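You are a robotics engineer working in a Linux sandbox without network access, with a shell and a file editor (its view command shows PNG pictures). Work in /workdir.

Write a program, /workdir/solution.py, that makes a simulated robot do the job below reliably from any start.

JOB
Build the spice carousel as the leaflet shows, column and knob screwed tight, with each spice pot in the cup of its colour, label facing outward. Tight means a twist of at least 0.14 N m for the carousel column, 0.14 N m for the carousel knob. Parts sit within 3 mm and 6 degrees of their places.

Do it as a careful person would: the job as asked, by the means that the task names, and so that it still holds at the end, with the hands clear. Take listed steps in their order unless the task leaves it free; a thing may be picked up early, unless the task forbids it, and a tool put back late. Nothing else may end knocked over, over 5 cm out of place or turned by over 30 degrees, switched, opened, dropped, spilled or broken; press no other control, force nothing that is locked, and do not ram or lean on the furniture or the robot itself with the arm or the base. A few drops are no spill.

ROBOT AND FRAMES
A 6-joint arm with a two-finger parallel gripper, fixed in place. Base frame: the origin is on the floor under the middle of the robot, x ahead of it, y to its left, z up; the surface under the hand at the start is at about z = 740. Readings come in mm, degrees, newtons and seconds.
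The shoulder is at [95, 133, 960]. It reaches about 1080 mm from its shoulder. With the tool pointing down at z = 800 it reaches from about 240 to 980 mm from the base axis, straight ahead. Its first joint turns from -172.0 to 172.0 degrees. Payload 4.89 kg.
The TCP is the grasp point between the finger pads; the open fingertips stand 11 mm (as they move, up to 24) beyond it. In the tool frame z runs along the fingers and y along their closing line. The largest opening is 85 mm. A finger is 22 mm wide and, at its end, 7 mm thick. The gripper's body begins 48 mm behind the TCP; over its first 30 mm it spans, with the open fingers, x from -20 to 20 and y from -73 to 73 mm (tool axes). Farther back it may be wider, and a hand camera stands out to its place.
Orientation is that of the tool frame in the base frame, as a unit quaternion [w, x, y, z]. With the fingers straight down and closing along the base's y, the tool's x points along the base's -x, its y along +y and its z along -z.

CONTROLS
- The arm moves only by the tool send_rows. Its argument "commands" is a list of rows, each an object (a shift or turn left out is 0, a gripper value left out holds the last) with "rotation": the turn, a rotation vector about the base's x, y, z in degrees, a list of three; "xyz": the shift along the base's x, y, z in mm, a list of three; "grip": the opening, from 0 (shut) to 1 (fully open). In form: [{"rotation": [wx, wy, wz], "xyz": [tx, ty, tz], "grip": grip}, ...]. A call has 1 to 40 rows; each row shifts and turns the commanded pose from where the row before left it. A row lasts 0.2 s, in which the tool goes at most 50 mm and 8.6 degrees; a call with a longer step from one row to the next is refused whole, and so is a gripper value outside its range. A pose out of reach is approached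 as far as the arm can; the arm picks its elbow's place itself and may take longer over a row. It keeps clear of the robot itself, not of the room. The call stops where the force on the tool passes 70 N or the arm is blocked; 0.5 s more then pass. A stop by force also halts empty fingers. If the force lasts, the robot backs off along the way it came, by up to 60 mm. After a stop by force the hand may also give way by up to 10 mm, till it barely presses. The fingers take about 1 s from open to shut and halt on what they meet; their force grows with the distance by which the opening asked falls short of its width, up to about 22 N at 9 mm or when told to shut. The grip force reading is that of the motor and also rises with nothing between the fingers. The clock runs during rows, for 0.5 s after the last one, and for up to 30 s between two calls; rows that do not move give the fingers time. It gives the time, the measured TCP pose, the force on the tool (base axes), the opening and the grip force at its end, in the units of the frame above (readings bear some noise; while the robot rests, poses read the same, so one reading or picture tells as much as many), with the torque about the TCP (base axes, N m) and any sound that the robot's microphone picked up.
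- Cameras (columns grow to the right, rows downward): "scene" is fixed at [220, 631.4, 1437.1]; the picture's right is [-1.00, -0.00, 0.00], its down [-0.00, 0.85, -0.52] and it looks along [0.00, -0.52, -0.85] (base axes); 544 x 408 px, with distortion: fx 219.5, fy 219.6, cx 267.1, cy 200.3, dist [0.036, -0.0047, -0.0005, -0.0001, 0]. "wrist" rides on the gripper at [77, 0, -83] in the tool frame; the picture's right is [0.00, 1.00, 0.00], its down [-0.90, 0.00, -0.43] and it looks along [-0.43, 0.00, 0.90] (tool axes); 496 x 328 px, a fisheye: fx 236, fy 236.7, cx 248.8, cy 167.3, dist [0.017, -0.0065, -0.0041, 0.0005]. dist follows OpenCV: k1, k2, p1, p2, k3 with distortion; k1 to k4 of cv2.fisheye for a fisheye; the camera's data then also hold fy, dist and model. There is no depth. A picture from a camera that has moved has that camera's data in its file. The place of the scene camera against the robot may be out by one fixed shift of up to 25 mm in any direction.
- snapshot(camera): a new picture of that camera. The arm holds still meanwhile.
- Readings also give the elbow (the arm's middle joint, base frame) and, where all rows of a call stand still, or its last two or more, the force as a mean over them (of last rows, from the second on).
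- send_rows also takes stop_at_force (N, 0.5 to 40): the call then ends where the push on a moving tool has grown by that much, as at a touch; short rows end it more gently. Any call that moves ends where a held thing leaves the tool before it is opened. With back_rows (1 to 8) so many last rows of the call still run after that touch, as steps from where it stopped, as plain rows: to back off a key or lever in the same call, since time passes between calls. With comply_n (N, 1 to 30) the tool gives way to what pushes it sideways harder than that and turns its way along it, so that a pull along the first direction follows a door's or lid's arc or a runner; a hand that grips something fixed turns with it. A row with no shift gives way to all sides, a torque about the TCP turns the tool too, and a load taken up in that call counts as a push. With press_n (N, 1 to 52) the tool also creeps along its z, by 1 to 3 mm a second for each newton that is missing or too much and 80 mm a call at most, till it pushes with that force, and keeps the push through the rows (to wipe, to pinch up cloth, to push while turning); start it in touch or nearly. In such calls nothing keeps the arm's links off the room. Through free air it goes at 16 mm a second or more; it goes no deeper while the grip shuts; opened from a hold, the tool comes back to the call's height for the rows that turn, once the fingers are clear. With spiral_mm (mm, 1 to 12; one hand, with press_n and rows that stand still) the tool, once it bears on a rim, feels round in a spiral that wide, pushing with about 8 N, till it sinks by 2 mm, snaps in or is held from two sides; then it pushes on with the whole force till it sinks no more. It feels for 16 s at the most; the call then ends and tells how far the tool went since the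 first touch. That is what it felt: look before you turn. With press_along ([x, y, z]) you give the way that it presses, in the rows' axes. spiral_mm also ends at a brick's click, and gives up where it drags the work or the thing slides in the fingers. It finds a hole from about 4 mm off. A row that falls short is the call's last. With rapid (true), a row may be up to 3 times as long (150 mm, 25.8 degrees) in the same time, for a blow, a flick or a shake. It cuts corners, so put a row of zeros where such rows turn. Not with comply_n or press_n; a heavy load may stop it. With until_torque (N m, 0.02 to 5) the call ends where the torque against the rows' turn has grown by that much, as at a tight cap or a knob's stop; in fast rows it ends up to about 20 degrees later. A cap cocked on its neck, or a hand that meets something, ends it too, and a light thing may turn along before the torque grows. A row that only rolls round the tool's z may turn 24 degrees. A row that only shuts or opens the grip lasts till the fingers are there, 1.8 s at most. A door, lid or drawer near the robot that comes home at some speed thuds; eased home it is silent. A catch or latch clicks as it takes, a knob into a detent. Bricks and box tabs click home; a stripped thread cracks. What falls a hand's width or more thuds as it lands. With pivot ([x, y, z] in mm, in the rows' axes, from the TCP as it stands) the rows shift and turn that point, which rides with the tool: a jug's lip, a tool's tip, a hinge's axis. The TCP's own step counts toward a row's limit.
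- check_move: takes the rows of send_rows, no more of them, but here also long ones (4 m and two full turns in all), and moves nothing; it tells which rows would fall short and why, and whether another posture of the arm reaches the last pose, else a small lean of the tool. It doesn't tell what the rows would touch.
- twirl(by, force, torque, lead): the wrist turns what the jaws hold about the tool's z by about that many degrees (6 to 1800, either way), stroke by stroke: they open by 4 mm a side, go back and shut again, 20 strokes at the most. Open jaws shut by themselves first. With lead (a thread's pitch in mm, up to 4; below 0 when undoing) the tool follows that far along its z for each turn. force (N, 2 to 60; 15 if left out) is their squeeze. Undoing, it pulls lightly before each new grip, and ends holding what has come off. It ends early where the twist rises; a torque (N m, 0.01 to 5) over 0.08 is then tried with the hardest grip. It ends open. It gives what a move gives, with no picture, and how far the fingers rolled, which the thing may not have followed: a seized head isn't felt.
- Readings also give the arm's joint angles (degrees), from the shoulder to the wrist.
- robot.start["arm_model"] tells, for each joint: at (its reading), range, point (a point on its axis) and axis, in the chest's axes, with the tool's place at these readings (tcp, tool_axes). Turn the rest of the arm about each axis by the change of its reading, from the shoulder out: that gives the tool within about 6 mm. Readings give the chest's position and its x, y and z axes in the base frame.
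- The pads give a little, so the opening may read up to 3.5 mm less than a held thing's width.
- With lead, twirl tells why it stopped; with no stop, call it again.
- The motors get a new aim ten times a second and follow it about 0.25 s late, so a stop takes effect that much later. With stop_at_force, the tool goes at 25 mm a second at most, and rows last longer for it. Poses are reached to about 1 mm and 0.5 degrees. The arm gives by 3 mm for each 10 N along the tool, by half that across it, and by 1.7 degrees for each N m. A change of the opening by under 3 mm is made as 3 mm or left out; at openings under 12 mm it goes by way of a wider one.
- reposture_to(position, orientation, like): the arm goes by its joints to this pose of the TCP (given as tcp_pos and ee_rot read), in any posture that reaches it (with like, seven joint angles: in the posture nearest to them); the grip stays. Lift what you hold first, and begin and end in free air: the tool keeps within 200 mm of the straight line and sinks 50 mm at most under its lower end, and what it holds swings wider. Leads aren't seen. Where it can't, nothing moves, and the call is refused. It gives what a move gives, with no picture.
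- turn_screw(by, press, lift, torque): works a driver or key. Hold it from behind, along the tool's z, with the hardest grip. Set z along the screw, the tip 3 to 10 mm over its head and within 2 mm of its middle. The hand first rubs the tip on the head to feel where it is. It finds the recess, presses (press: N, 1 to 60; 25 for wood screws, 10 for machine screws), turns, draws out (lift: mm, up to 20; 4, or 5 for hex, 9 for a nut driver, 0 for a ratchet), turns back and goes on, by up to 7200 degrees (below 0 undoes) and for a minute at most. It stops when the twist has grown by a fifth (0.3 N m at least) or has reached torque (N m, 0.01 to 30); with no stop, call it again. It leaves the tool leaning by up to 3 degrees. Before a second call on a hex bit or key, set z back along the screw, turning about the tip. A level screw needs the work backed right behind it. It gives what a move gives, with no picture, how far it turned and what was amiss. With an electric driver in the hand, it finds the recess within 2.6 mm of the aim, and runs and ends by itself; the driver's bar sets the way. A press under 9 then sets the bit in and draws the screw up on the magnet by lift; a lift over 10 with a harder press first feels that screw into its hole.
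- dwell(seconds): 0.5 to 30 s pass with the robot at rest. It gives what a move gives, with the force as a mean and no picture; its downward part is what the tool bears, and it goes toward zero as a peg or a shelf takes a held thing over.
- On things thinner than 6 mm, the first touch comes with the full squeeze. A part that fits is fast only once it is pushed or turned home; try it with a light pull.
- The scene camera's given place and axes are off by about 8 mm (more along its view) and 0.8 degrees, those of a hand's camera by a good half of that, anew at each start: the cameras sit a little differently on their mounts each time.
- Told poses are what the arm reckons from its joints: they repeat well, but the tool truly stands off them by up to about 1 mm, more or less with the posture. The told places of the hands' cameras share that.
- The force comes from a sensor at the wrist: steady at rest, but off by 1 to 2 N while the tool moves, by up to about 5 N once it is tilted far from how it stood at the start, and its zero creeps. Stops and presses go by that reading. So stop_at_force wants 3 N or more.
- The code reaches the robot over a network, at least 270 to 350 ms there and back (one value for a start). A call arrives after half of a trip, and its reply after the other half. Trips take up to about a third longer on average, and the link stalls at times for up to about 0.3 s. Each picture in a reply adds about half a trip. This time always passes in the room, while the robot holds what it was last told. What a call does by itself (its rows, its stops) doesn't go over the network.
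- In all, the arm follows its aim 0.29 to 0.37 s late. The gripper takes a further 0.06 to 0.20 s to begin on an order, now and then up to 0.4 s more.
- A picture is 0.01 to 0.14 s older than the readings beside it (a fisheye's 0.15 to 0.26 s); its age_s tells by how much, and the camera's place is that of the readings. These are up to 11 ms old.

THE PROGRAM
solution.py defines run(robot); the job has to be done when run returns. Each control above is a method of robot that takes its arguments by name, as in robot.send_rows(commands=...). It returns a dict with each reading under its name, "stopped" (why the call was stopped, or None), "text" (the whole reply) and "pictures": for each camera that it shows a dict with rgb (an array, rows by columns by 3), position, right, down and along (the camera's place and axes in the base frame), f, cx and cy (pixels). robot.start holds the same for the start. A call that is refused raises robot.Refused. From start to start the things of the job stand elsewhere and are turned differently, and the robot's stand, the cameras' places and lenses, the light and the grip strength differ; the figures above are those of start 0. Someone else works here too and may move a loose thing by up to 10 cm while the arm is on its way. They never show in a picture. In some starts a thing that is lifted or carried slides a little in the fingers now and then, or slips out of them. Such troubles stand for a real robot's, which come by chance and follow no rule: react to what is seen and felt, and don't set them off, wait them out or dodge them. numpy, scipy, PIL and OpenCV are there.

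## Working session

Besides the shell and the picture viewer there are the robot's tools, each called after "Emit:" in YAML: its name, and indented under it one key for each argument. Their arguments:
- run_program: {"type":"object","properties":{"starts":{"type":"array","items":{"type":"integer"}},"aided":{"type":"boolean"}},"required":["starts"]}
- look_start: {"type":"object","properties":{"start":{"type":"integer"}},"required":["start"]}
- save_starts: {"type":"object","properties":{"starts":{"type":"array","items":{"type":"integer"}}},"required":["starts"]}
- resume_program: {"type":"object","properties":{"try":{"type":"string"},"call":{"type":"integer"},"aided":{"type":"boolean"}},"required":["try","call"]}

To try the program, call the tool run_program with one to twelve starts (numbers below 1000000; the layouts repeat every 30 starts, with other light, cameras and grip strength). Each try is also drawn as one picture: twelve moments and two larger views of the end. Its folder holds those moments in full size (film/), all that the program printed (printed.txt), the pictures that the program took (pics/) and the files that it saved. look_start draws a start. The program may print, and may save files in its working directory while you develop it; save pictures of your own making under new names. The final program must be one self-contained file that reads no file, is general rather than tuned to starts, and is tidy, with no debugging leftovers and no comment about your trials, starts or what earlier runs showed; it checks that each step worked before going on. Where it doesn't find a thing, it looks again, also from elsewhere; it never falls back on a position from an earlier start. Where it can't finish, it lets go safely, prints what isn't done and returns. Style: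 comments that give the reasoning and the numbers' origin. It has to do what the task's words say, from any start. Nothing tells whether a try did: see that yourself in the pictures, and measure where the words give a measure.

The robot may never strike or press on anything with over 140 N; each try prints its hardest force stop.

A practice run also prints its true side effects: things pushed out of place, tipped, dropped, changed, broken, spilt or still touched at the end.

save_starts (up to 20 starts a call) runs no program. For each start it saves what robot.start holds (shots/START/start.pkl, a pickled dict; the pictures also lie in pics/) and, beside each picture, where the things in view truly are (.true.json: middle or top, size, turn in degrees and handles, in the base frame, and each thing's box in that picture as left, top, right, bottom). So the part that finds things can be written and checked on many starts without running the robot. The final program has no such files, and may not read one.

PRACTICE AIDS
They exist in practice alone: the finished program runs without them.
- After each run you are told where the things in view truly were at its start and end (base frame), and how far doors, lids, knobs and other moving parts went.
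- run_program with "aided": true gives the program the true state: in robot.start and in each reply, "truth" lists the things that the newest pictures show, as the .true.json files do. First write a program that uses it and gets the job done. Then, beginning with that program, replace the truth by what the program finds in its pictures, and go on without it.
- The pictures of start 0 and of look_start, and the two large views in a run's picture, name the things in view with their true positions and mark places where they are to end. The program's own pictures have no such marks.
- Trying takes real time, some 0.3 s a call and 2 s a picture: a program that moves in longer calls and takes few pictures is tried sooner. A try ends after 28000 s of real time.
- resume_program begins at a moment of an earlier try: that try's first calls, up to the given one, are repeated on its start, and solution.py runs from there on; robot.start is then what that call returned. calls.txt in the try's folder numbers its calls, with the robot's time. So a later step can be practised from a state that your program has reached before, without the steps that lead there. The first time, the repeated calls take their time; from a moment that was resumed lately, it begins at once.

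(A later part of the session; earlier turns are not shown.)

```bash
cd /workdir && cat src/e_finding.py src/f_scene.py
```

```text
# ---------------------------------------------------------------- finding things

# Hues of lids and cups once the picture is balanced on the white wheel.
HUES = {'red': 2, 'orange': 23, 'yellow': 50, 'green': 127, 'teal': 180, 'blue': 222, 'purple': 272, 'pink': 335}
# The circles (radius, height) by which an upright part is first spotted.  The column's
# chrome mirrors the table, so no single one of its circles shows well.
RINGS = {'base': [(79.5, 8)], 'wheel': [(96.5, 4)], 'pot': [(21, LID_TOP)], 'knob': [(13, 36)],
         'column': [(13, 0), (13, 70), (4, 123)], 'bearing': [(17.7, 9)]}
# Circles (radius, height) that show a small part's own colour.
PATCHES = {'pot': [(12, LID_TOP), (22, 65)], 'knob': [(7, 36), (15, 8), (11, 0)], 'column': [(10, 70)], 'bearing': [(12, 9)]}
# A part in its true pose agrees with the pictures by about 0.5 (chrome) to 0.9, a chance match by up to 0.3.
LEAST_AGREEMENT = {'base': 0.5, 'wheel': 0.5, 'pot': 0.42, 'knob': 0.38, 'column': 0.3, 'bearing': 0.35}
CIRCLE = heading(np.arange(0, 360, 20))


def level_grid(centre, half, cell):
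    count = math.ceil(half / cell)
    x, y = np.meshgrid(*[cell * np.arange(-count, count + 1.0)] * 2)
    return np.stack([x, y, 0 * x], -1) + centre


def ring_map(views, grid, radius, height, slack=0):
    """For each cell of a level grid, how well the views show a circle at that height above it."""
    cell = grid[0, 1, 0] - grid[0, 0, 0]
    around = level_grid(np.zeros(3), radius + cell, cell)
    ring = np.maximum(0, 1 - abs(norm(around) - radius) / cell)
    ring, twice = ring / ring.sum(), heading(2 * bearing_of(around))
    total, weights = 0, 0.5       # half a view of doubt keeps a single glimpse from winning
    for view in views:
        pixels = view.project(grid + UP * height).astype(np.float32)
        seen = view.sees(pixels) & (norm(grid - view.eye) < 2 * (view.eye[2] - grid[0, 0, 2]))
        field = sample(view.edges, pixels)
        half_angle = np.arctan2(field[..., 1], field[..., 0]) / 2
        normal = np.dstack([np.cos(half_angle), np.sin(half_angle)])
        down, across = ((slope * normal).sum(2) for slope in np.gradient(pixels, axis=(0, 1)))
        strength = seen * norm(field) / (across ** 2 + down ** 2 + 1e-9)
        response = (cv2.filter2D(strength * (across ** 2 - down ** 2), -1, ring * twice[..., 0])
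                    + cv2.filter2D(strength * 2 * across * down, -1, ring * twice[..., 1]))
        size = 2 * round(slack / cell) + 1
        total = total + cv2.dilate(response, np.ones((size, size), np.uint8))
        weights = weights + cv2.filter2D(seen.astype(np.float32), -1, ring)
    return total / weights


def peaks(merit, grid, count, apart):
    merit, found = merit.copy(), []
    for _ in range(count):
        found.append(grid.reshape(-1, 3)[merit.argmax()])
        merit[norm(grid - found[-1]) < apart] = -1
    return found


def colour_at(points, views, others=()):
    """The median colour of a patch over the views that show it, or None."""
    colours = []
    for view in views:
        pixels = view.project(points)
        seen = view.sees(pixels)
        for other in others:
            seen &= ~other.hides(points, view.eye)
        if seen.sum() > 3:
            colours.append(np.median(sample(view.image, pixels[seen]), 0))
    return np.median(colours, 0) if colours else None


def plate_colour(wheel, views):
    between_cups = np.concatenate([r * heading(np.arange(45, 360, 90)) for r in (50, 65, 80)])
    return colour_at(apply(wheel.pose, between_cups + UP * PLATE_TOP), views, [wheel])


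def tint(colour):
    """A colour with its brightness taken out, so that shadows do not count."""
    level_of = np.log(np.maximum(colour, 0) + 6)
    return level_of - level_of.mean(-1, keepdims=True)


def read_label(pot, views):
    """Spins the pot's frame till its x axis meets the white dot on the lid, which marks the label's side.

    Returns how much of the dot's 4.5 mm circle shows as a step from light to dark, 1 at best.
    Glare on the lid may be as bright as the dot, but it has no such step.
    """
    angles = np.arange(0, 360, 1.5)
    dots = (DOT_CIRCLE * heading(angles) + UP * DOT_HEIGHT)[:, None]
    steps, weights = 0, 1e-9
    for view in views:
        inner, outer = (view.project(apply(pot.pose, dots + radius * CIRCLE)) for radius in (3.4, 5.6))
        # The weakest colour channel parts white from every lid colour.
        light, dark = sample(view.image, inner).min(-1), sample(view.image, outer).min(-1)
        weight = view.sees(outer).all(-1) / view.pixel_size(pot.middle) ** 2
        steps, weights = steps + weight * np.tanh(20 * (light - dark) / (light + 5)).mean(-1), weights + weight
    steps = steps / weights
    near = wrap(angles - angles[steps.argmax()])
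    bump = np.maximum(steps - 0.6 * steps.max(), 0) * (abs(near) < 30) + 1e-9
    pot.pose = pot.pose @ spun(angles[steps.argmax()] + near @ bump / bump.sum())
    return steps.max()


# ---------------------------------------------------------------- the scene

class Scene:
    """What is known of the table and the things on it."""

    def __init__(self):
        self.table = 740.0          # the task's rough figure, till the fingertips have felt it
        self.parts = {}
        self.built = []             # the base and what has been mounted on it
        self.leaflet = None
        self.wall = None            # a pose on the wall's foot whose x axis points into the room
        self.white = self.wood = None
        self.field = None           # the outline of the ground that the parts stood on at first

    @property
    def base(self):
        return self.parts['base']

    @property
    def loose(self):
        return [part for part in self.parts.values() if part not in self.built]

    def things(self, without=()):
        return [thing for thing in [*self.parts.values(), self.leaflet] if thing and thing not in without]

    def on_table(self, point):
        return np.array([*point[:2], self.table])

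    # ---- keeping clear

    def clearance(self, poses, body, without=()):
        """For each pose of the hand, the least gap between its body or the wrist and anything else."""
        points = np.concatenate([apply(poses, body[:, :3]), posture(poses[:, :3, 3], poses[:, :3, 2])[1]], 1)
        radii = np.concatenate([body[:, 3], [62] * 3])
        # The table's height is known so well that the fingertips may come 3 mm closer to it than to other things.
        gap = points[..., 2] - self.table + 3
        if self.wall is not None:
            gap = np.minimum(gap, (points - self.wall[:3, 3]) @ self.wall[:3, 0])
        for thing in self.things(without):
            near = norm(points - thing.middle) < thing.extent + radii + 25
            gap[near] = np.minimum(gap[near], thing.distance(points[near]))
        return np.minimum(gap - radii, 25).min(1)

    # ---- colours

    def hsv(self, colours):
        balanced = np.float32(colours / self.white)
        return cv2.cvtColor(balanced.reshape(1, -1, 3), cv2.COLOR_RGB2HSV).reshape(balanced.shape)

    def hue_errors(self, colour):
        """How far a colour lies from each of HUES, in degrees.  Grey is far from all."""
        hue, saturation, _ = self.hsv(colour)
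        return abs(wrap(hue - np.array(list(HUES.values())))) + 100 * (saturation < 0.15)

    def looks_right(self, part, views):
        """Whether the colour at the part's supposed place is the part's own."""
        if part.kind == 'base' or (part.kind in ('column', 'bearing') and not part.upright):
            return True     # a chrome wall has no colour of its own
        if part.kind == 'wheel':
            colour = plate_colour(part, views)
        else:
            patch = np.concatenate([radius * CIRCLE + UP * height for radius, height in PATCHES[part.kind]])
            colour = colour_at(apply(part.pose, patch), views, [part])
        if colour is None:
            return False
        _, saturation, value = self.hsv(colour)
        if part.kind == 'pot':
            return saturation > 0.15 and part.name == f'{list(HUES)[self.hue_errors(colour).argmin()]} pot'
        if part.kind == 'wheel':
            return (value > 0.6) == (part.name == 'white wheel')
        return saturation < 0.27        # the others are grey; the table has 0.33

    def cup_errors(self, wheel, views):
        """For each of the wheel's cups, how far its rim's colour lies from each of HUES."""
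        others = [wheel] + [part for part in self.built if part.kind == 'pot']
        rims = [colour_at(apply(wheel.pose, CUP_CIRCLE * heading(a) + 24.5 * CIRCLE + UP * CUP_TOP), views, others)
                for a in (0, 90, 180, 270)]
        return np.array([np.zeros(len(HUES)) if rim is None else self.hue_errors(rim) for rim in rims])

    def name_cups(self, views):
        """Reads the cups' colours.  The leaflet shows orange above red, so these count as each wheel's first."""
        wheels = [self.parts['black wheel'], self.parts['white wheel']]
        errors = np.concatenate([self.cup_errors(wheel, views) for wheel in wheels])
        cups, colours = linear_sum_assignment(errors)
        if errors[cups, colours].max() > 25:
            raise Trouble('the colours of the cups are not clear')
        for wheel, own in zip(wheels, np.array(list(HUES))[colours].reshape(2, 4).tolist()):
            first = int(np.argmin([abs(wrap(HUES[colour] - 10)) for colour in own]))
            wheel.cups = own[first:] + own[:first]
            wheel.pose = wheel.pose @ spun(90 * first)

    def turn_to_cups(self, wheel, views):
        """Finds how a wheel is turned: first the cups' pattern, then, if they have names, which is which."""
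        start = wheel.pose

        def merit(angle):
            wheel.pose = start @ spun(angle)
            return agreement(traces_of([wheel], views))
        merit(max(range(-45, 45, 3), key=merit))
        fit([wheel], views, level(wheel), search=1.5)
        if wheel.cups:
            errors = self.cup_errors(wheel, views)[:, [list(HUES).index(colour) for colour in wheel.cups]]
            wheel.pose = wheel.pose @ spun(90 * np.argmin([np.trace(np.roll(errors, -k, 0)) for k in range(4)]))

    # ---- finding

    def candidates(self, kind, views, centre, half, count, without=()):
        """Upright parts of a kind that the views may show on free ground at the centre's height, the likeliest first."""
        large = kind in ('base', 'wheel')
        grid = level_grid(centre, half, 4 if large else 2)
        merit = sum(ring_map(views, grid, *ring, slack=4 * large) for ring in RINGS[kind])
        others = self.things(without)
        for thing in others:
            near = norm(grid - thing.middle) < thing.extent + 20
            merit[near] -= 9 * (thing.distance(grid[near] + UP * 3) < 8)
        found = []
        for place in peaks(merit, grid, count, 60 if large else 20):
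            part = Part(kind, kind, pose(place))
            if kind == 'wheel':
                self.turn_to_cups(part, views)
            part.agreement = fit([part], views, level(part), others, search=1.5 if large else 0.7)
            if all(norm(part.foot - other.foot) > 10 for other in found):
                found.append(part)
        return sorted(found, key=lambda part: -part.agreement)

    def find_large_parts(self, views, centre):
        """Finds the base and both wheels, and with them the colours of white and of the table."""
        self.parts, centre = {}, self.on_table(centre)
        # Before the camera is calibrated the views agree only to some 5 mm, so less is asked of them.
        base = self.candidates('base', views, centre, 600, 2)[0]
        self.parts = {'base': base}
        wheels = self.candidates('wheel', views, centre, 600, 3)[:2]
        plates = [plate_colour(wheel, views) for wheel in wheels]
        if len(wheels) < 2 or any(p is None for p in plates) or min(p.agreement for p in [base, *wheels]) < 0.3:
            raise Trouble('the base and the wheels were not all found')
        order = np.argsort([plate.sum() for plate in plates])
        self.white = plates[order[1]]
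        self.wood = tint(colour_at(base.foot + 100 * CIRCLE, views))
        for name, k in zip(('black wheel', 'white wheel'), order):
            wheels[k].name = name
            self.parts[name] = wheels[k]
        self.built = [base]

    def strangeness(self, views, points, known=()):
        """0 where some view shows the table's colour, about 1 for grey or white, NaN where the table is hidden."""
        least = np.nan
        for view in views:
            pixels = view.project(points)
            away = norm(tint(sample(cv2.GaussianBlur(view.image, (0, 0), 1), pixels)) - self.wood)
            seen = sample(view.free_of(known), pixels, cv2.INTER_NEAREST) > 0
            least = np.fmin(least, np.where(seen, away / norm(self.wood - tint(self.white)), np.nan))
        return least

    def find_surroundings(self, views):
        """Finds the wall at the table's right end and the leaflet behind the base, from where bare table shows."""
        cell = 4
        grid = level_grid(self.base.foot, 800, cell)
        least = self.strangeness(views, grid)
        sign = np.float32(least < 0.3) - np.float32(least > 0.5)        # 1 for table, -1 for something else
        for part in self.parts.values():
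            sign[norm(grid - part.foot) < part.radius + 8] = 0
        ahead = bearing_of(self.base.foot - SHOULDER)

        def best_match(angles, allowed, pattern):
            """The place and angle at which a pattern (a function of x, y in its own frame) fits best."""
            around, best = level_grid(np.zeros(3), 270, cell), (-np.inf, None)
            for angle in angles:
                kernel = np.float32(pattern(around @ heading(angle), around @ heading(angle + 90)))
                merit = np.where(allowed, cv2.filter2D(sign, -1, kernel / abs(kernel).sum(), borderType=0), -1)
                if merit.max() > best[0]:
                    best = merit.max(), pose(grid.reshape(-1, 3)[merit.argmax()], UP * angle)
            return best

        forward, left = (grid - self.base.foot) @ heading(ahead), (grid - self.base.foot) @ heading(ahead + 90)
        wall_merit, self.wall = best_match(ahead + 90 + np.arange(-40, 40), left < -350,
                                           lambda x, y: np.sign(x) * (abs(x) < 16) * (abs(y) < 220))
        half = Leaflet.HALF_WIDTH
        leaflet_merit, place = best_match(
            ahead + np.arange(-45, 46, 2), (forward > 60) & (abs(left) < 400),
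            lambda x, y: np.where((x > 0) & (abs(y) < half), -1, 1) * (x > -16) * (x < 28) * (abs(y) < half + 24))
        if min(wall_merit, leaflet_merit) < 0.35:
            raise Trouble('the wall or the leaflet was not found')
        self.leaflet = Leaflet(place)
        fit([self.leaflet], views, Freedom([6 * place[:3, 0], 15 * place[:3, 1]], [2 * UP], place[:3, 3]), search=2)

    def find_small_parts(self, views):
        """Adds the small parts that are still missing, as far as the views show them."""
        wanted = {'pot': [f'{colour} pot' for colour in HUES], 'knob': ['knob'], 'column': ['column'],
                  'bearing': ['first bearing', 'second bearing']}
        # The plainest kinds come first, so that their edges cannot pass for the chrome parts.
        for kind, names in wanted.items():
            missing = [name for name in names if name not in self.parts]
            for part in self.candidates(kind, views, self.base.foot, 660, len(missing) + 4) if missing else []:
                for part.name in missing:
                    if part.name not in self.parts and self.confirmed(part, views, part.agreement):
                        self.parts[part.name] = part
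                        break
        return [name for names in wanted.values() for name in names if name not in self.parts]

    def confirmed(self, part, views, agreed):
        """Whether outline and colour bear out a part.  Reads an upright pot's label on the way."""
        return (agreed > LEAST_AGREEMENT[part.kind] and self.looks_right(part, views)
                and (part.kind != 'pot' or not part.upright or read_label(part, views) > 0.5))

    def measure(self, part, views, spread=4.0):
        """Refines the pose of a loose part that should be within 2 spreads of where it was.  Tells if it is."""
        trial = part.at(part.pose)
        if not self.confirmed(trial, views, fit([trial], views, level(trial, spread), self.things([part]), search=2)):
            return False
        part.pose = trial.pose
        return True

    def find_upright(self, part, views, centre, half, without=()):
        """Looks for a part that stands anywhere near a place, at that height.  Tells whether it was found."""
        for found in self.candidates(part.kind, views, centre, half, 5, [part, *without]):
            found.name, found.cups = part.name, part.cups
            if self.confirmed(found, views, found.agreement):
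                if part.kind == 'wheel':
                    self.turn_to_cups(found, views)
                part.pose = found.pose
                return True
        return False

    def odd_spots(self, part, views, centre, half):
        """Where a fallen part may lie: on patches of table that no known thing accounts for, or on the carousel."""
        cell, size = 3, max(12, part.radius / 2)
        grid = level_grid(self.on_table(centre), half, cell)
        odd = self.strangeness(views, grid + UP * 4, self.things([part]))
        odd = np.float32(np.clip(np.nan_to_num(odd), 0, 1))
        # A patch stands out from the ground around it, which the floor beyond the table does not.
        merit = cv2.GaussianBlur(odd, (0, 0), size / cell) - cv2.GaussianBlur(odd, (0, 0), 3 * size / cell)
        spots = peaks(merit, grid, 6, 3 * size)
        top = self.top_tier()[0]
        if norm((top.foot - centre)[:2]) < half:
            heights = [PLATE_TOP, CUP_TOP] if top.kind == 'wheel' else [8]
            spots += [top.foot + 55 * heading(a) + UP * z for z in heights for a in range(0, 360, 45)]
        return spots

    def settle(self, part, views, spot):
        """The part in the attitude and place, within 25 mm of a spot, that the views bear out best."""
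        others = self.things([part])
        views = sorted(views, key=lambda view: norm(view.eye - spot) + 999 * (not view.sees(view.project(spot))))[:3]
        trials = [part.at(shifted(attitude, spot)) for attitude in part.attitudes()]
        for trial in trials:
            if part.kind == 'wheel':
                self.turn_to_cups(trial, views)
            traces = traces_of([trial], views, others)
            turns = [UP * 4] * (5 < tilt_of(trial.pose) < 175)
            freedom = Freedom([(10, 0, 0), (0, 10, 0)], turns, trial.middle)
            if traces:
                trial.pose = freedom.motion(coarse_search(traces, freedom, 2.5)) @ trial.pose
            trial.agreement = agreement(traces_of([trial], views, others))
        trials = sorted(trials, key=lambda trial: -trial.agreement)[:5]
        for trial in trials:
            trial.agreement = fit([trial], views, level(trial, 3), others, search=2)
            propped = trial.at(trial.pose)
            propped.agreement = fit([propped], views, tipping(trial, 3), others, search=2)
            # More freedom always fits a little better, so it has to gain more than that.
            if propped.agreement > trial.agreement + 0.08:
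                trial.pose, trial.agreement = propped.pose, propped.agreement - 0.08
            trial.agreement -= 0.3 * (not self.looks_right(trial, views))
        return max(trials, key=lambda trial: trial.agreement)

    # ---- the carousel

    def wheel_of(self, pot):
        return next(part for part in self.parts.values() if pot.name.split()[0] in part.cups)

    def top_tier(self):
        """The uppermost wheel with the pots on it, or the base while it has no wheel."""
        wheels = [part for part in self.built if part.kind == 'wheel']
        if not wheels:
            return [self.base]
        return [wheels[-1]] + [part for part in self.built if part.kind == 'pot' and self.wheel_of(part) is wheels[-1]]

    def track_carousel(self, views):
        """Measures the carousel anew.  Tells whether it shows within 6 mm of where it was."""
        tier = self.top_tier()
        trial = [part.at(part.pose) for part in tier]
        # A wheel spins freely, and its play on the spindle lets it dip by 2 degrees towards a load.
        turns = [(0.7, 0, 0), (0, 0.7, 0), (0, 0, 2)] if tier[0].kind == 'wheel' else []
        others = self.things(tier) + trial
        fit(trial, views, level(trial[0], 2), others, search=3)
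        agreed = fit(trial, views, Freedom([(2, 0, 0), (0, 2, 0)], turns, trial[0].foot), others)
        if agreed < LEAST_AGREEMENT[tier[0].kind]:
            return False
        self.move_carousel(trial[0].pose)
        return True

    def find_carousel(self, views):
        """Looks for a carousel that may have been pushed along, or its wheel spun.  Tells whether it was found."""
        top = self.top_tier()[0]
        trial = top.at(top.pose)
        if not self.find_upright(trial, views, top.foot, 200, self.built):
            return False
        self.move_carousel(trial.pose)
        return self.track_carousel(views)

    def move_carousel(self, top_pose):
        """Books a new pose of the top tier.  What lies below follows it sideways."""
        tier = self.top_tier()
        motion, shift = top_pose @ inverse(tier[0].pose), (top_pose[:3, 3] - tier[0].foot) * [1, 1, 0]
        for part in self.built:
            part.pose = motion @ part.pose if part in tier else shifted(part.pose, shift)

    def placing_error(self, part, views):
        """How far a mounted part is seen from its goal (mm), and a pot's label from outward (degrees)."""
        seen, goal = part.at(part.pose), self.goal(part)
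        agreed = fit([seen], views, Freedom(np.eye(3), pivot=seen.foot), self.things([part]), search=2)
        # Much of a mounted part is hidden, so less is asked of its outline.
        if agreed < LEAST_AGREEMENT[part.kind] - 0.1 or (part.kind == 'pot' and read_label(seen, views) < 0.5):
            return np.inf, 0
        if part.kind != 'pot':
            return norm(seen.foot - goal[:3, 3]), 0
        part.pose = seen.pose
        return norm(seen.foot - goal[:3, 3]), wrap(bearing_of(seen.pose[:3, 0]) - bearing_of(goal[:3, 0]))

    def goal(self, part, spin=0.0):
        """Where a part belongs.  A pot's label then points away from the carousel's axis."""
        if part.kind == 'pot':
            wheel = self.wheel_of(part)
            cup = wheel.pose @ spun(90 * wheel.cups.index(part.name.split()[0]))
            place = apply(cup, np.array([CUP_CIRCLE, 0, CUP_TOP - 4])) - UP * (CUP_TOP - 4 - PLATE_TOP)
            return pose(place, UP * bearing_of(cup[:3, 0]))
        return pose(self.on_table(self.base.foot) + UP * STACK[part.name], UP * spin)
```

```bash
cd /workdir && cat src/g_plan.py; cat src/z_dev.py; cat off.py; cat lg.sh
```

```text
# ---------------------------------------------------------------- grasps and routes

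# How each kind is held: the height of the pads' contact on the part, how far in from the fingertips
# that lies, the opening that passes the part with 6 to 8 mm a side, and the width that the jaws then read.
Hold = namedtuple('Hold', 'height depth opening width')
HOLDS = {'bearing': Hold(4.5, 3, 50, 35), 'wheel': Hold(19, 11, 46, 31.5), 'column': Hold(63, 6.5, 42, 25.5),
         'knob': Hold(10, 6, 46, 29.7), 'pot': Hold(55, 10.5, 57, 44)}
STAND_OFF = 90      # drawn back this far from a grasp, fingers and load are clear above the 74 mm pots
APPROACH = np.array([0, 12, 25, 45, 65, STAND_OFF])     # where the way to a grasp is checked
HOVER = 25          # a load waits this high over its seat's top, which allows for some sliding in the pads
LEAST_GAP = 3


def grip_on(part, yaw, pitch, places, table):
    """A pose of the hand in the part's frame whose fingertips clear the table with the part at these places."""
    hold = HOLDS[part.kind]
    tip = fingertip(hold.width)
    grip = backed(hand_pose(UP * hold.height, yaw, pitch), tip - hold.depth)
    corners = np.array([(-11, 0, tip), (11, 0, tip)])
    lack = max((table + 1.2 - apply(T @ grip, corners)[:, 2].min()) / max(-(T @ grip)[2, 2], 0.1) for T in places)
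    return backed(grip, max(lack, 0)) if lack < hold.depth else None


def load_body(part, grip):
    return balls(apply(inverse(grip), part.rim_points()))


def rise_over(scene, part, goal):
    """How far above its goal a part hovers, clear of the cup or the spindle that it goes into."""
    if norm((goal[:3, 3] - scene.base.foot)[:2]) > 20:
        return HOVER + CUP_TOP - PLATE_TOP
    return HOVER + max(other.foot[2] + other.height for other in scene.built if other.kind != 'pot') - goal[2, 3]


def path_gaps(scene, paths, body, without=()):
    """The least gap along each of several paths of poses; negative for one that the arm cannot follow."""
    gaps = np.full(len(paths), -99.0)
    # The fingers never point less than 27 degrees down, and they close along a nearly level line.
    able = (paths[:, 0, 2, 2] < -0.45) & (abs(paths[:, 0, 2, 1]) < 0.35) & reachable(paths).all(1)
    if able.any():
        gaps[able] = scene.clearance(paths[able].reshape(-1, 4, 4), body, without).reshape(able.sum(), -1).min(1)
    return gaps


def placing_merits(scene, part, grip, goals, coming_from):
    """How well the part can be brought to each goal in that grip; minus infinity where it cannot."""
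    places = np.array(goals) @ grip
    rises = [rise_over(scene, part, goal) for goal in goals]
    paths = np.array([[backed(place, step) for step in APPROACH] + [shifted(place, UP * (rise + more)) for more in (0, 30)]
                      for place, rise in zip(places, rises)])
    gaps = path_gaps(scene, paths, hand_body(HOLDS[part.kind].opening), [part])
    # Best are room to spare, a camera that looks in at the carousel from outside, and little spinning on the way.
    inward = unit((scene.base.foot - places[:, :3, 3] + 0.02 * (scene.base.foot - SHOULDER)) * [1, 1, 0])
    merits = (np.minimum(gaps, 15) - 3 * (places[:, :3, 0] * inward).sum(1) - 20 * abs(places[:, 2, 1])
              - abs(last_joint(places) - last_joint(coming_from)) / 90)
    return np.where(gaps < LEAST_GAP, -np.inf, merits)


def plan_grasp(scene, part, goals):
    """The grip and the goal that suit each other with most room to spare, or None.

    The fingers point straight down where they can, and lean only for reach or room.  A fallen part
    is stood up by a quarter turn about the closing line, with the hand leaning half of that each way.
    """
    hand = hand_body(HOLDS[part.kind].opening)
    first_yaw = 0 if part.upright else bearing_of(part.pose[2, :3])     # this one closes along a level line
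    half_way = (tilt_of(part.pose) + tilt_of(goals[0])) / 2
    best, best_merit = None, -np.inf
    for leans in [(0,), (12, -12), (25, -25), (40, -40)]:
        for yaw, lean, side in itertools.product(first_yaw + np.arange(0, 360, 10), leans, (1, -1)[:1 + (half_way > 5)]):
            grip = grip_on(part, yaw, side * half_way * (half_way > 5) + lean, [part.pose, goals[0]], scene.table)
            if grip is None:
                continue
            pick = part.pose @ grip
            path = np.array([backed(pick, step) for step in APPROACH])
            pick_gap = path_gaps(scene, path[None], hand)[0]
            if pick_gap < LEAST_GAP:
                continue
            # The part may start out in a cup or against something; it just must not dig in further.
            load_gaps = scene.clearance(path, load_body(part, grip), [part])
            if load_gaps[1:].min() < min(1, load_gaps[0] - 6):
                continue
            merits = (placing_merits(scene, part, grip, goals, pick) + min(pick_gap, 15)
                      - abs(last_joint(pick)) / 180 - 20 * abs(pick[2, 1]))
            if merits.max() > best_merit:
                best, best_merit = (grip, goals[merits.argmax()]), merits.max()
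        if best:
            return best
    return None


def plan_route(scene, start, end, body, without=()):
    """Corners of the shortest clear route through stations above both ends and above the table's middle."""
    # Anything loose may have been moved since it was seen, so the way across should clear the pots.
    floor = scene.table + 85 + max((T[2, 3] - apply(T, body[:, :3])[:, 2] + body[:, 3]).max() for T in (start, end))
    # Between the robot and the leaflet, 500 mm out, the hand has room for any turn.
    hub = SHOULDER + 500 * heading(bearing_of(start[:3, 3] + end[:3, 3] - 2 * SHOULDER))
    stations = [start, end]
    for height in floor + np.array([0, 40, 90, 150, 220]):
        for T, pull in itertools.product((start, end), (0, 140)):
            place = T[:3, 3] + pull * unit((hub - T[:3, 3]) * [1, 1, 0]) + UP * max(0, height - T[2, 3])
            if all(norm(place - other[:3, 3]) > 5 for other in (start, end)):
                stations.append(posed(place, T[:3, 2], last_joint(T)))
        stations.append(posed(np.array([*hub[:2], height]), unit(start[:3, 2] + end[:3, 2]),
                              (last_joint(start) + last_joint(end)) / 2))
    start_gap = scene.clearance(start[None], body, without)[0]

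    def cost(A, B):
        low = min(A[2, 3], B[2, 3]) < floor - 1 and norm((A - B)[:2, 3]) > 30
        return norm((A - B)[:3, 3]) + norm(turn_between(A, B)) + 40 + 500 * low

    def clear(A, B, margin):
        poses = between(A, B, 15)
        from_start, from_end = norm(poses[:, :3, 3] - start[:3, 3]), norm(poses[:, :3, 3] - end[:3, 3])
        # The ends may be as tight as a grasp is; the margin is wanted as the hand gets away from them.
        wanted = np.minimum(margin, np.minimum(min(2, start_gap - 1) + 0.1 * from_start, 0.1 * from_end))
        return (reachable(poses) | (from_start < 30)).all() and (scene.clearance(poses, body, without) > wanted).all()

    for margin in (12, 4):
        queue, reached = [(0, 0, [0])], set()       # A*, with a leg checked only when its turn comes
        while queue:
            _, spent, route = heapq.heappop(queue)
            here = stations[route[-1]]
            if route[-1] in reached or (len(route) > 1 and not clear(stations[route[-2]], here, margin)):
                continue
            if here is end:
                return [stations[k] for k in route[1:]]
            reached.add(route[-1])
            for k, there in enumerate(stations):
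                total = spent + cost(here, there)
                heapq.heappush(queue, (total + norm((there - end)[:3, 3]), total, route + [k]))
    raise Trouble('there is no clear route')




# ======== development harness (not part of the final program)
import pickle, time, traceback, builtins
NAMES={'chilli':'red','curry':'yellow','pepper':'green','salt':'blue','five':'orange','garlic':'purple','cumin':'teal','ginger':'pink'}
LOG=open('log.txt','w'); DEV=dict(calls=0,truth={},job=None,n=0,t=0,notes=[])
def log(*a):
    LOG.write('[%d %.0f] '%(DEV['calls'],DEV['t'])+' '.join(str(np.round(x,2).tolist()) if isinstance(x,(np.ndarray,float,np.floating)) else str(x) for x in a)+'\n'); LOG.flush()
def print(*a):
    log('PRINT',*a); t=' '.join(map(str,a))
    if 'from its place' not in t: DEV['notes'].append('[%d]'%DEV['calls']+t)
def tmatch(part,truth):
    c=[t for t in truth if t['name'].endswith(part.kind) and (part.kind not in('pot','wheel') or NAMES.get(t['name'].split()[0],t['name'].split()[0])==part.name.split()[0])]
    return min(c,key=lambda t:norm(part.middle-t['centre'])) if c else None
def terr(part):
    t=tmatch(part,DEV.get('last',[])) if part.pose is not None else None
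    if not t: return 'no truth'
    return 'true %s yaw %s tilt %s | est-true %s dyaw %.1f tilt %.1f'%(t['centre'],t['yaw'],t['tilt'],np.round(part.middle-t['centre'],1).tolist(),wrap(bearing_of(part.pose[:3,0])-t['yaw']+90),tilt_of(part.pose))
class Spy:
    def __init__(s,r): s.r=r; s.start=r.start; s.Refused=r.Refused
    def __getattr__(s,k):
        def f(**kw):
            r=getattr(s.r,k)(**kw); DEV['calls']+=1; DEV['t']=r.get('time',DEV['t'])
            if 'truth' in r:
                DEV['last']=r['truth']; ld=DEV['job'].load
                for t in r['truth']:
                    if 'bearing' in t['name']: continue
                    o=DEV['truth'].get(t['name']); DEV['truth'][t['name']]=t
                    if o and (norm(np.subtract(o['centre'],t['centre']))>4 or abs(wrap(o['yaw']-t['yaw']))>5) and not (ld and tmatch(ld,[t])): log('MOVED',t['name'],o['centre'],o['yaw'],'->',t['centre'],t['yaw'],'tilt',t['tilt'])
                if ld and 'left' in (r.get('stopped') or ''): log('SLIP',ld.name,terr(ld))
            if k=='snapshot':
                DEV['n']+=1; j=DEV['job']
                if kw['camera']=='wrist':
                    st=dict(error=j.camera.error,told=j.camera.told,scene=j.scene,load=j.load,grip=j.grip)
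                    pickle.dump(dict(r,tcp_pos=j.arm.reading['tcp_pos'],ee_rot=j.arm.reading['ee_rot'],width=j.arm.width,state=plain(st)),open('snap_%03d_%d.pkl'%(DEV['n'],DEV['calls']),'wb'))
                log('  snap',DEV['n'])
            else:
                known=('time','tcp_pos','ee_rot','ft_force','ft_torque','width','grasp_force','joint angles','elbow','chest','joints allow','truth','stopped')
                extra=[l[:150] for l in r['text'].split('\n') if not l.startswith(known)]
                log('  ',k,len(kw.get('commands',[])),{a:b for a,b in kw.items() if a!='commands'} or '',r['tcp_pos'],'F',r['ft_force'],'Tz',r['ft_torque'][2],'w',r['width'],r['stopped'] or '',extra or '')
            return r
        return f
def plain(o):
    if isinstance(o,(Part,Leaflet,Scene)): return {'__':type(o).__name__,**plain(o.__dict__)}
    if isinstance(o,dict): return {k:plain(v) for k,v in o.items()}
    if isinstance(o,list): return [plain(v) for v in o]
    return o
def traced(cls,name,after=None):
    f=getattr(cls,name)
    def g(self,*a,**k):
        p=[x for x in a if isinstance(x,Part)] or ([self.load] if getattr(self,'load',None) else [])
        t0=time.process_time()
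        r=f(self,*a,**k)
        log(name,p[0].name if p else '','->',np.round(r,2).tolist() if isinstance(r,(tuple,float)) else r if isinstance(r,(bool,np.bool_)) else '',terr(p[0]) if p else '',after(self) if after else '','cpu %.1f'%(time.process_time()-t0))
        return r
    setattr(cls,name,g)
for n_ in ('measure','find_again'): traced(Scene,n_)
traced(Scene,'track_carousel',lambda s:terr(s.top_tier()[0]))
for n_ in ('measure_load','lower_onto','screw_tight','placing_error','shift','recover','mount'): traced(Job,n_)
traced(Job,'survey',lambda j:'table %.1f cal %s'%(j.scene.table,np.round(j.camera.error[:3,3],1)))
def judge(T):
    g={t['name']:t for t in T}; out=[]; B=g.get('carousel base') or g.get('white carousel wheel')
    if not B: return 'no base seen'
    B=np.array(B['centre'][:2]); worst=0; n=0
    for t in T:
        c=np.array(t['centre']); r=norm(c[:2]-B); nm=t['name']; z=t['foot_top_z'][0]-740
        if nm.endswith('pot'):
            col=NAMES[nm.split()[0]]; up=col in('purple','teal','pink','orange'); w=g.get(('white' if up else 'black')+' carousel wheel')
            k={'yellow':0,'green':1,'blue':2,'red':3,'purple':0,'teal':1,'pink':2,'orange':3}[col]
            az=w['yaw']+90*k if w else float(bearing_of(c[:2]-B)); e=norm(c[:2]-B-66*heading(az)[:2]); la=wrap(t['yaw']-90-az); worst=max(worst,abs(la)); n+=1
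            if e>2.5 or abs(la)>4.5 or abs(z-(137 if up else 27))>2.5 or t['tilt']>3: out.append('%s e%.1f label%.0f z%.0f tilt%s'%(col,e,la,z,t['tilt']))
        elif nm!='leaflet' and 'base' not in nm:
            zs={'thrust bearing':(14,124),'black carousel wheel':(23,),'white carousel wheel':(133,),'carousel column':(54,),'carousel knob':(164,)}[nm]; n+=1
            if r>2 or min(abs(z-q) for q in zs)>(3 if 'wheel' in nm else 1.1): out.append('%s r%.1f z%.0f'%(nm,r,z))
    return ('BAD '+'; '.join(out) if out else 'GOOD')+' seen %d worst label %.0f'%(n,worst)
_init=Job.__init__
def init(self,robot): DEV['job']=self; _init(self,robot)
Job.__init__=init
real_run=run
def run(robot):
    spy=Spy(robot)
    try: real_run(spy)
    except Exception: log(traceback.format_exc()); DEV['notes'].append('CRASH '+traceback.format_exc()[-300:])
    if 'truth' in robot.start:
        T={}
        for cam in ('scene','wrist'):
            for t in spy.snapshot(camera=cam)['truth']: T[t['name'],tuple(t['centre'])]=t
        DEV['notes'].append(judge(list(T.values()))); log(list(T.values()))
    log(DEV['notes']); builtins.print(' '.join(DEV['notes'])[-400:])
"""offline helpers"""
import glob,pickle,sys,time
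from mont import mont
for f in sorted(glob.glob('/workdir/src/[a-y]_*.py')): exec(compile(open(f).read(),f,'exec'))
def kind_of(n):
    for k in SOLIDS:
        if n.endswith(k): return k
def true_part(t):
    k=kind_of(t['name']); yaw=t['yaw']-(90 if k=='pot' else 0)
    return Part(k,t['name'],pose([*t['centre'][:2],t['foot_top_z'][0]],(0,0,yaw)))
def load_run(d):
    s=int(d.split('start')[-1]); fs=sorted(glob.glob(d+'/snap_*.pkl')); rs=[pickle.load(open(f,'rb')) for f in fs]
    r=rs[0]; tool=pose(r['tcp_pos']); tool[:3,:3]=Rotation.from_quat(np.roll(r['ee_rot'],-1)).as_matrix()
    cam=Camera(r,tool); V=[]
    for f,r in zip(fs,rs):
        v=View(r['pictures']['wrist'],cam,r['tcp_pos'],r['width']); v.tag=f.split('snap_')[1][:-4]; v.truth=r['truth']; V.append(v)
    T={}
    for v in V:
        for t in v.truth: T[t['name']+(str(int(t['centre'][1]>t['centre'][0])) if 'bear' in t['name'] else '')]=t
    return cam,V,T
def draw(v,parts,s=2,others=None):
    im=cv2.resize(np.clip(v.image[...,::-1]*1.3,0,255).astype(np.uint8),None,fx=s,fy=s,interpolation=cv2.INTER_CUBIC)
    for c in cv2.findContours(v.free,cv2.RETR_LIST,cv2.CHAIN_APPROX_NONE)[0]: cv2.polylines(im,[c*s],True,(0,255,255))
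    for p in parts:
        t=Trace(p,v,others or parts)
        for q,w in zip(t.pixels,t.support()): im[min(int((q[1]+.5)*s),im.shape[0]-1),min(int((q[0]+.5)*s),im.shape[1]-1)]=(0,255,0) if w>.4 else (255,0,255)
    return im
RUNS=sorted(glob.glob('/workdir/runs/014_*'))

NAMES={'chilli':'red','curry':'yellow','pepper':'green','salt':'blue','five':'orange','garlic':'purple','cumin':'teal','ginger':'pink'}
def match(part,truth):
    c=[t for t in truth if kind_of(t['name'])==part.kind and (part.kind not in('pot','wheel') or NAMES.get(t['name'].split()[0],t['name'].split()[0])==part.name.split()[0])]
    return min(c,key=lambda t:norm(part.middle-t['centre'])) if c else None
def err(part,truth):
    t=match(part,truth); e=norm(part.middle[:2]-t['centre'][:2])
    return '%.1f'%e+('/%.0f'%wrap(bearing_of(part.pose[:3,0])-t['yaw']+90) if part.kind in('pot','wheel') else '')

def unplain(o):
    if isinstance(o,dict):
        if '__' in o:
            x=object.__new__(globals()[o['__']]); x.__dict__.update({k:unplain(v) for k,v in o.items() if k!='__'})
            if o['__']=='Part': x.solid=np.array(SOLIDS[x.kind],float)
            return x
        return {k:unplain(v) for k,v in o.items()}
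    if isinstance(o,list): return [unplain(v) for v in o]
    return o
def snap(run,start,call):
    f=glob.glob('/workdir/runs/%03d_start%d/snap_*_%d.pkl'%(run,start,call))[0]
    return snapf(f)
def snapf(f):
    r=pickle.load(open(f,'rb')); st=unplain(r['state']); cam=object.__new__(Camera); cam.error,cam.told=st['error'],st['told']
    v=View(r['pictures']['wrist'],cam,r['tcp_pos'],r['width']); v.truth=r.get('truth'); v.r=r; sc=st['scene']
    sc.built=[sc.parts[p.name] for p in sc.built]
    v.scene=sc; v.load=sc.parts[st['load'].name] if st['load'] else None; v.grip=st['grip']
    return v
#!/bin/bash
# lg.sh run start from to
awk -v a=$3 -v b=$4 '{n=substr($1,2)+0} n>=a&&n<=b' runs/$1_start$2/log.txt | sed -e "s/; the commanded pose.*measured one//; s/; the commanded pose now.*got//; s/\['mean force[^]]*\]'\]//; s/'mean force[^]]*\]', //; s/the force on the tool changed by as much as was asked/TOUCH/; s/ cpu [0-9.]*//; s/send_rows/rows/; s/stopped in row/@/; s/\.0\b//g; s/'press_along': \[0, 0, -1\]//; s/  */ /g" | grep -v " snap " | cut -c1-${5:-215}
```

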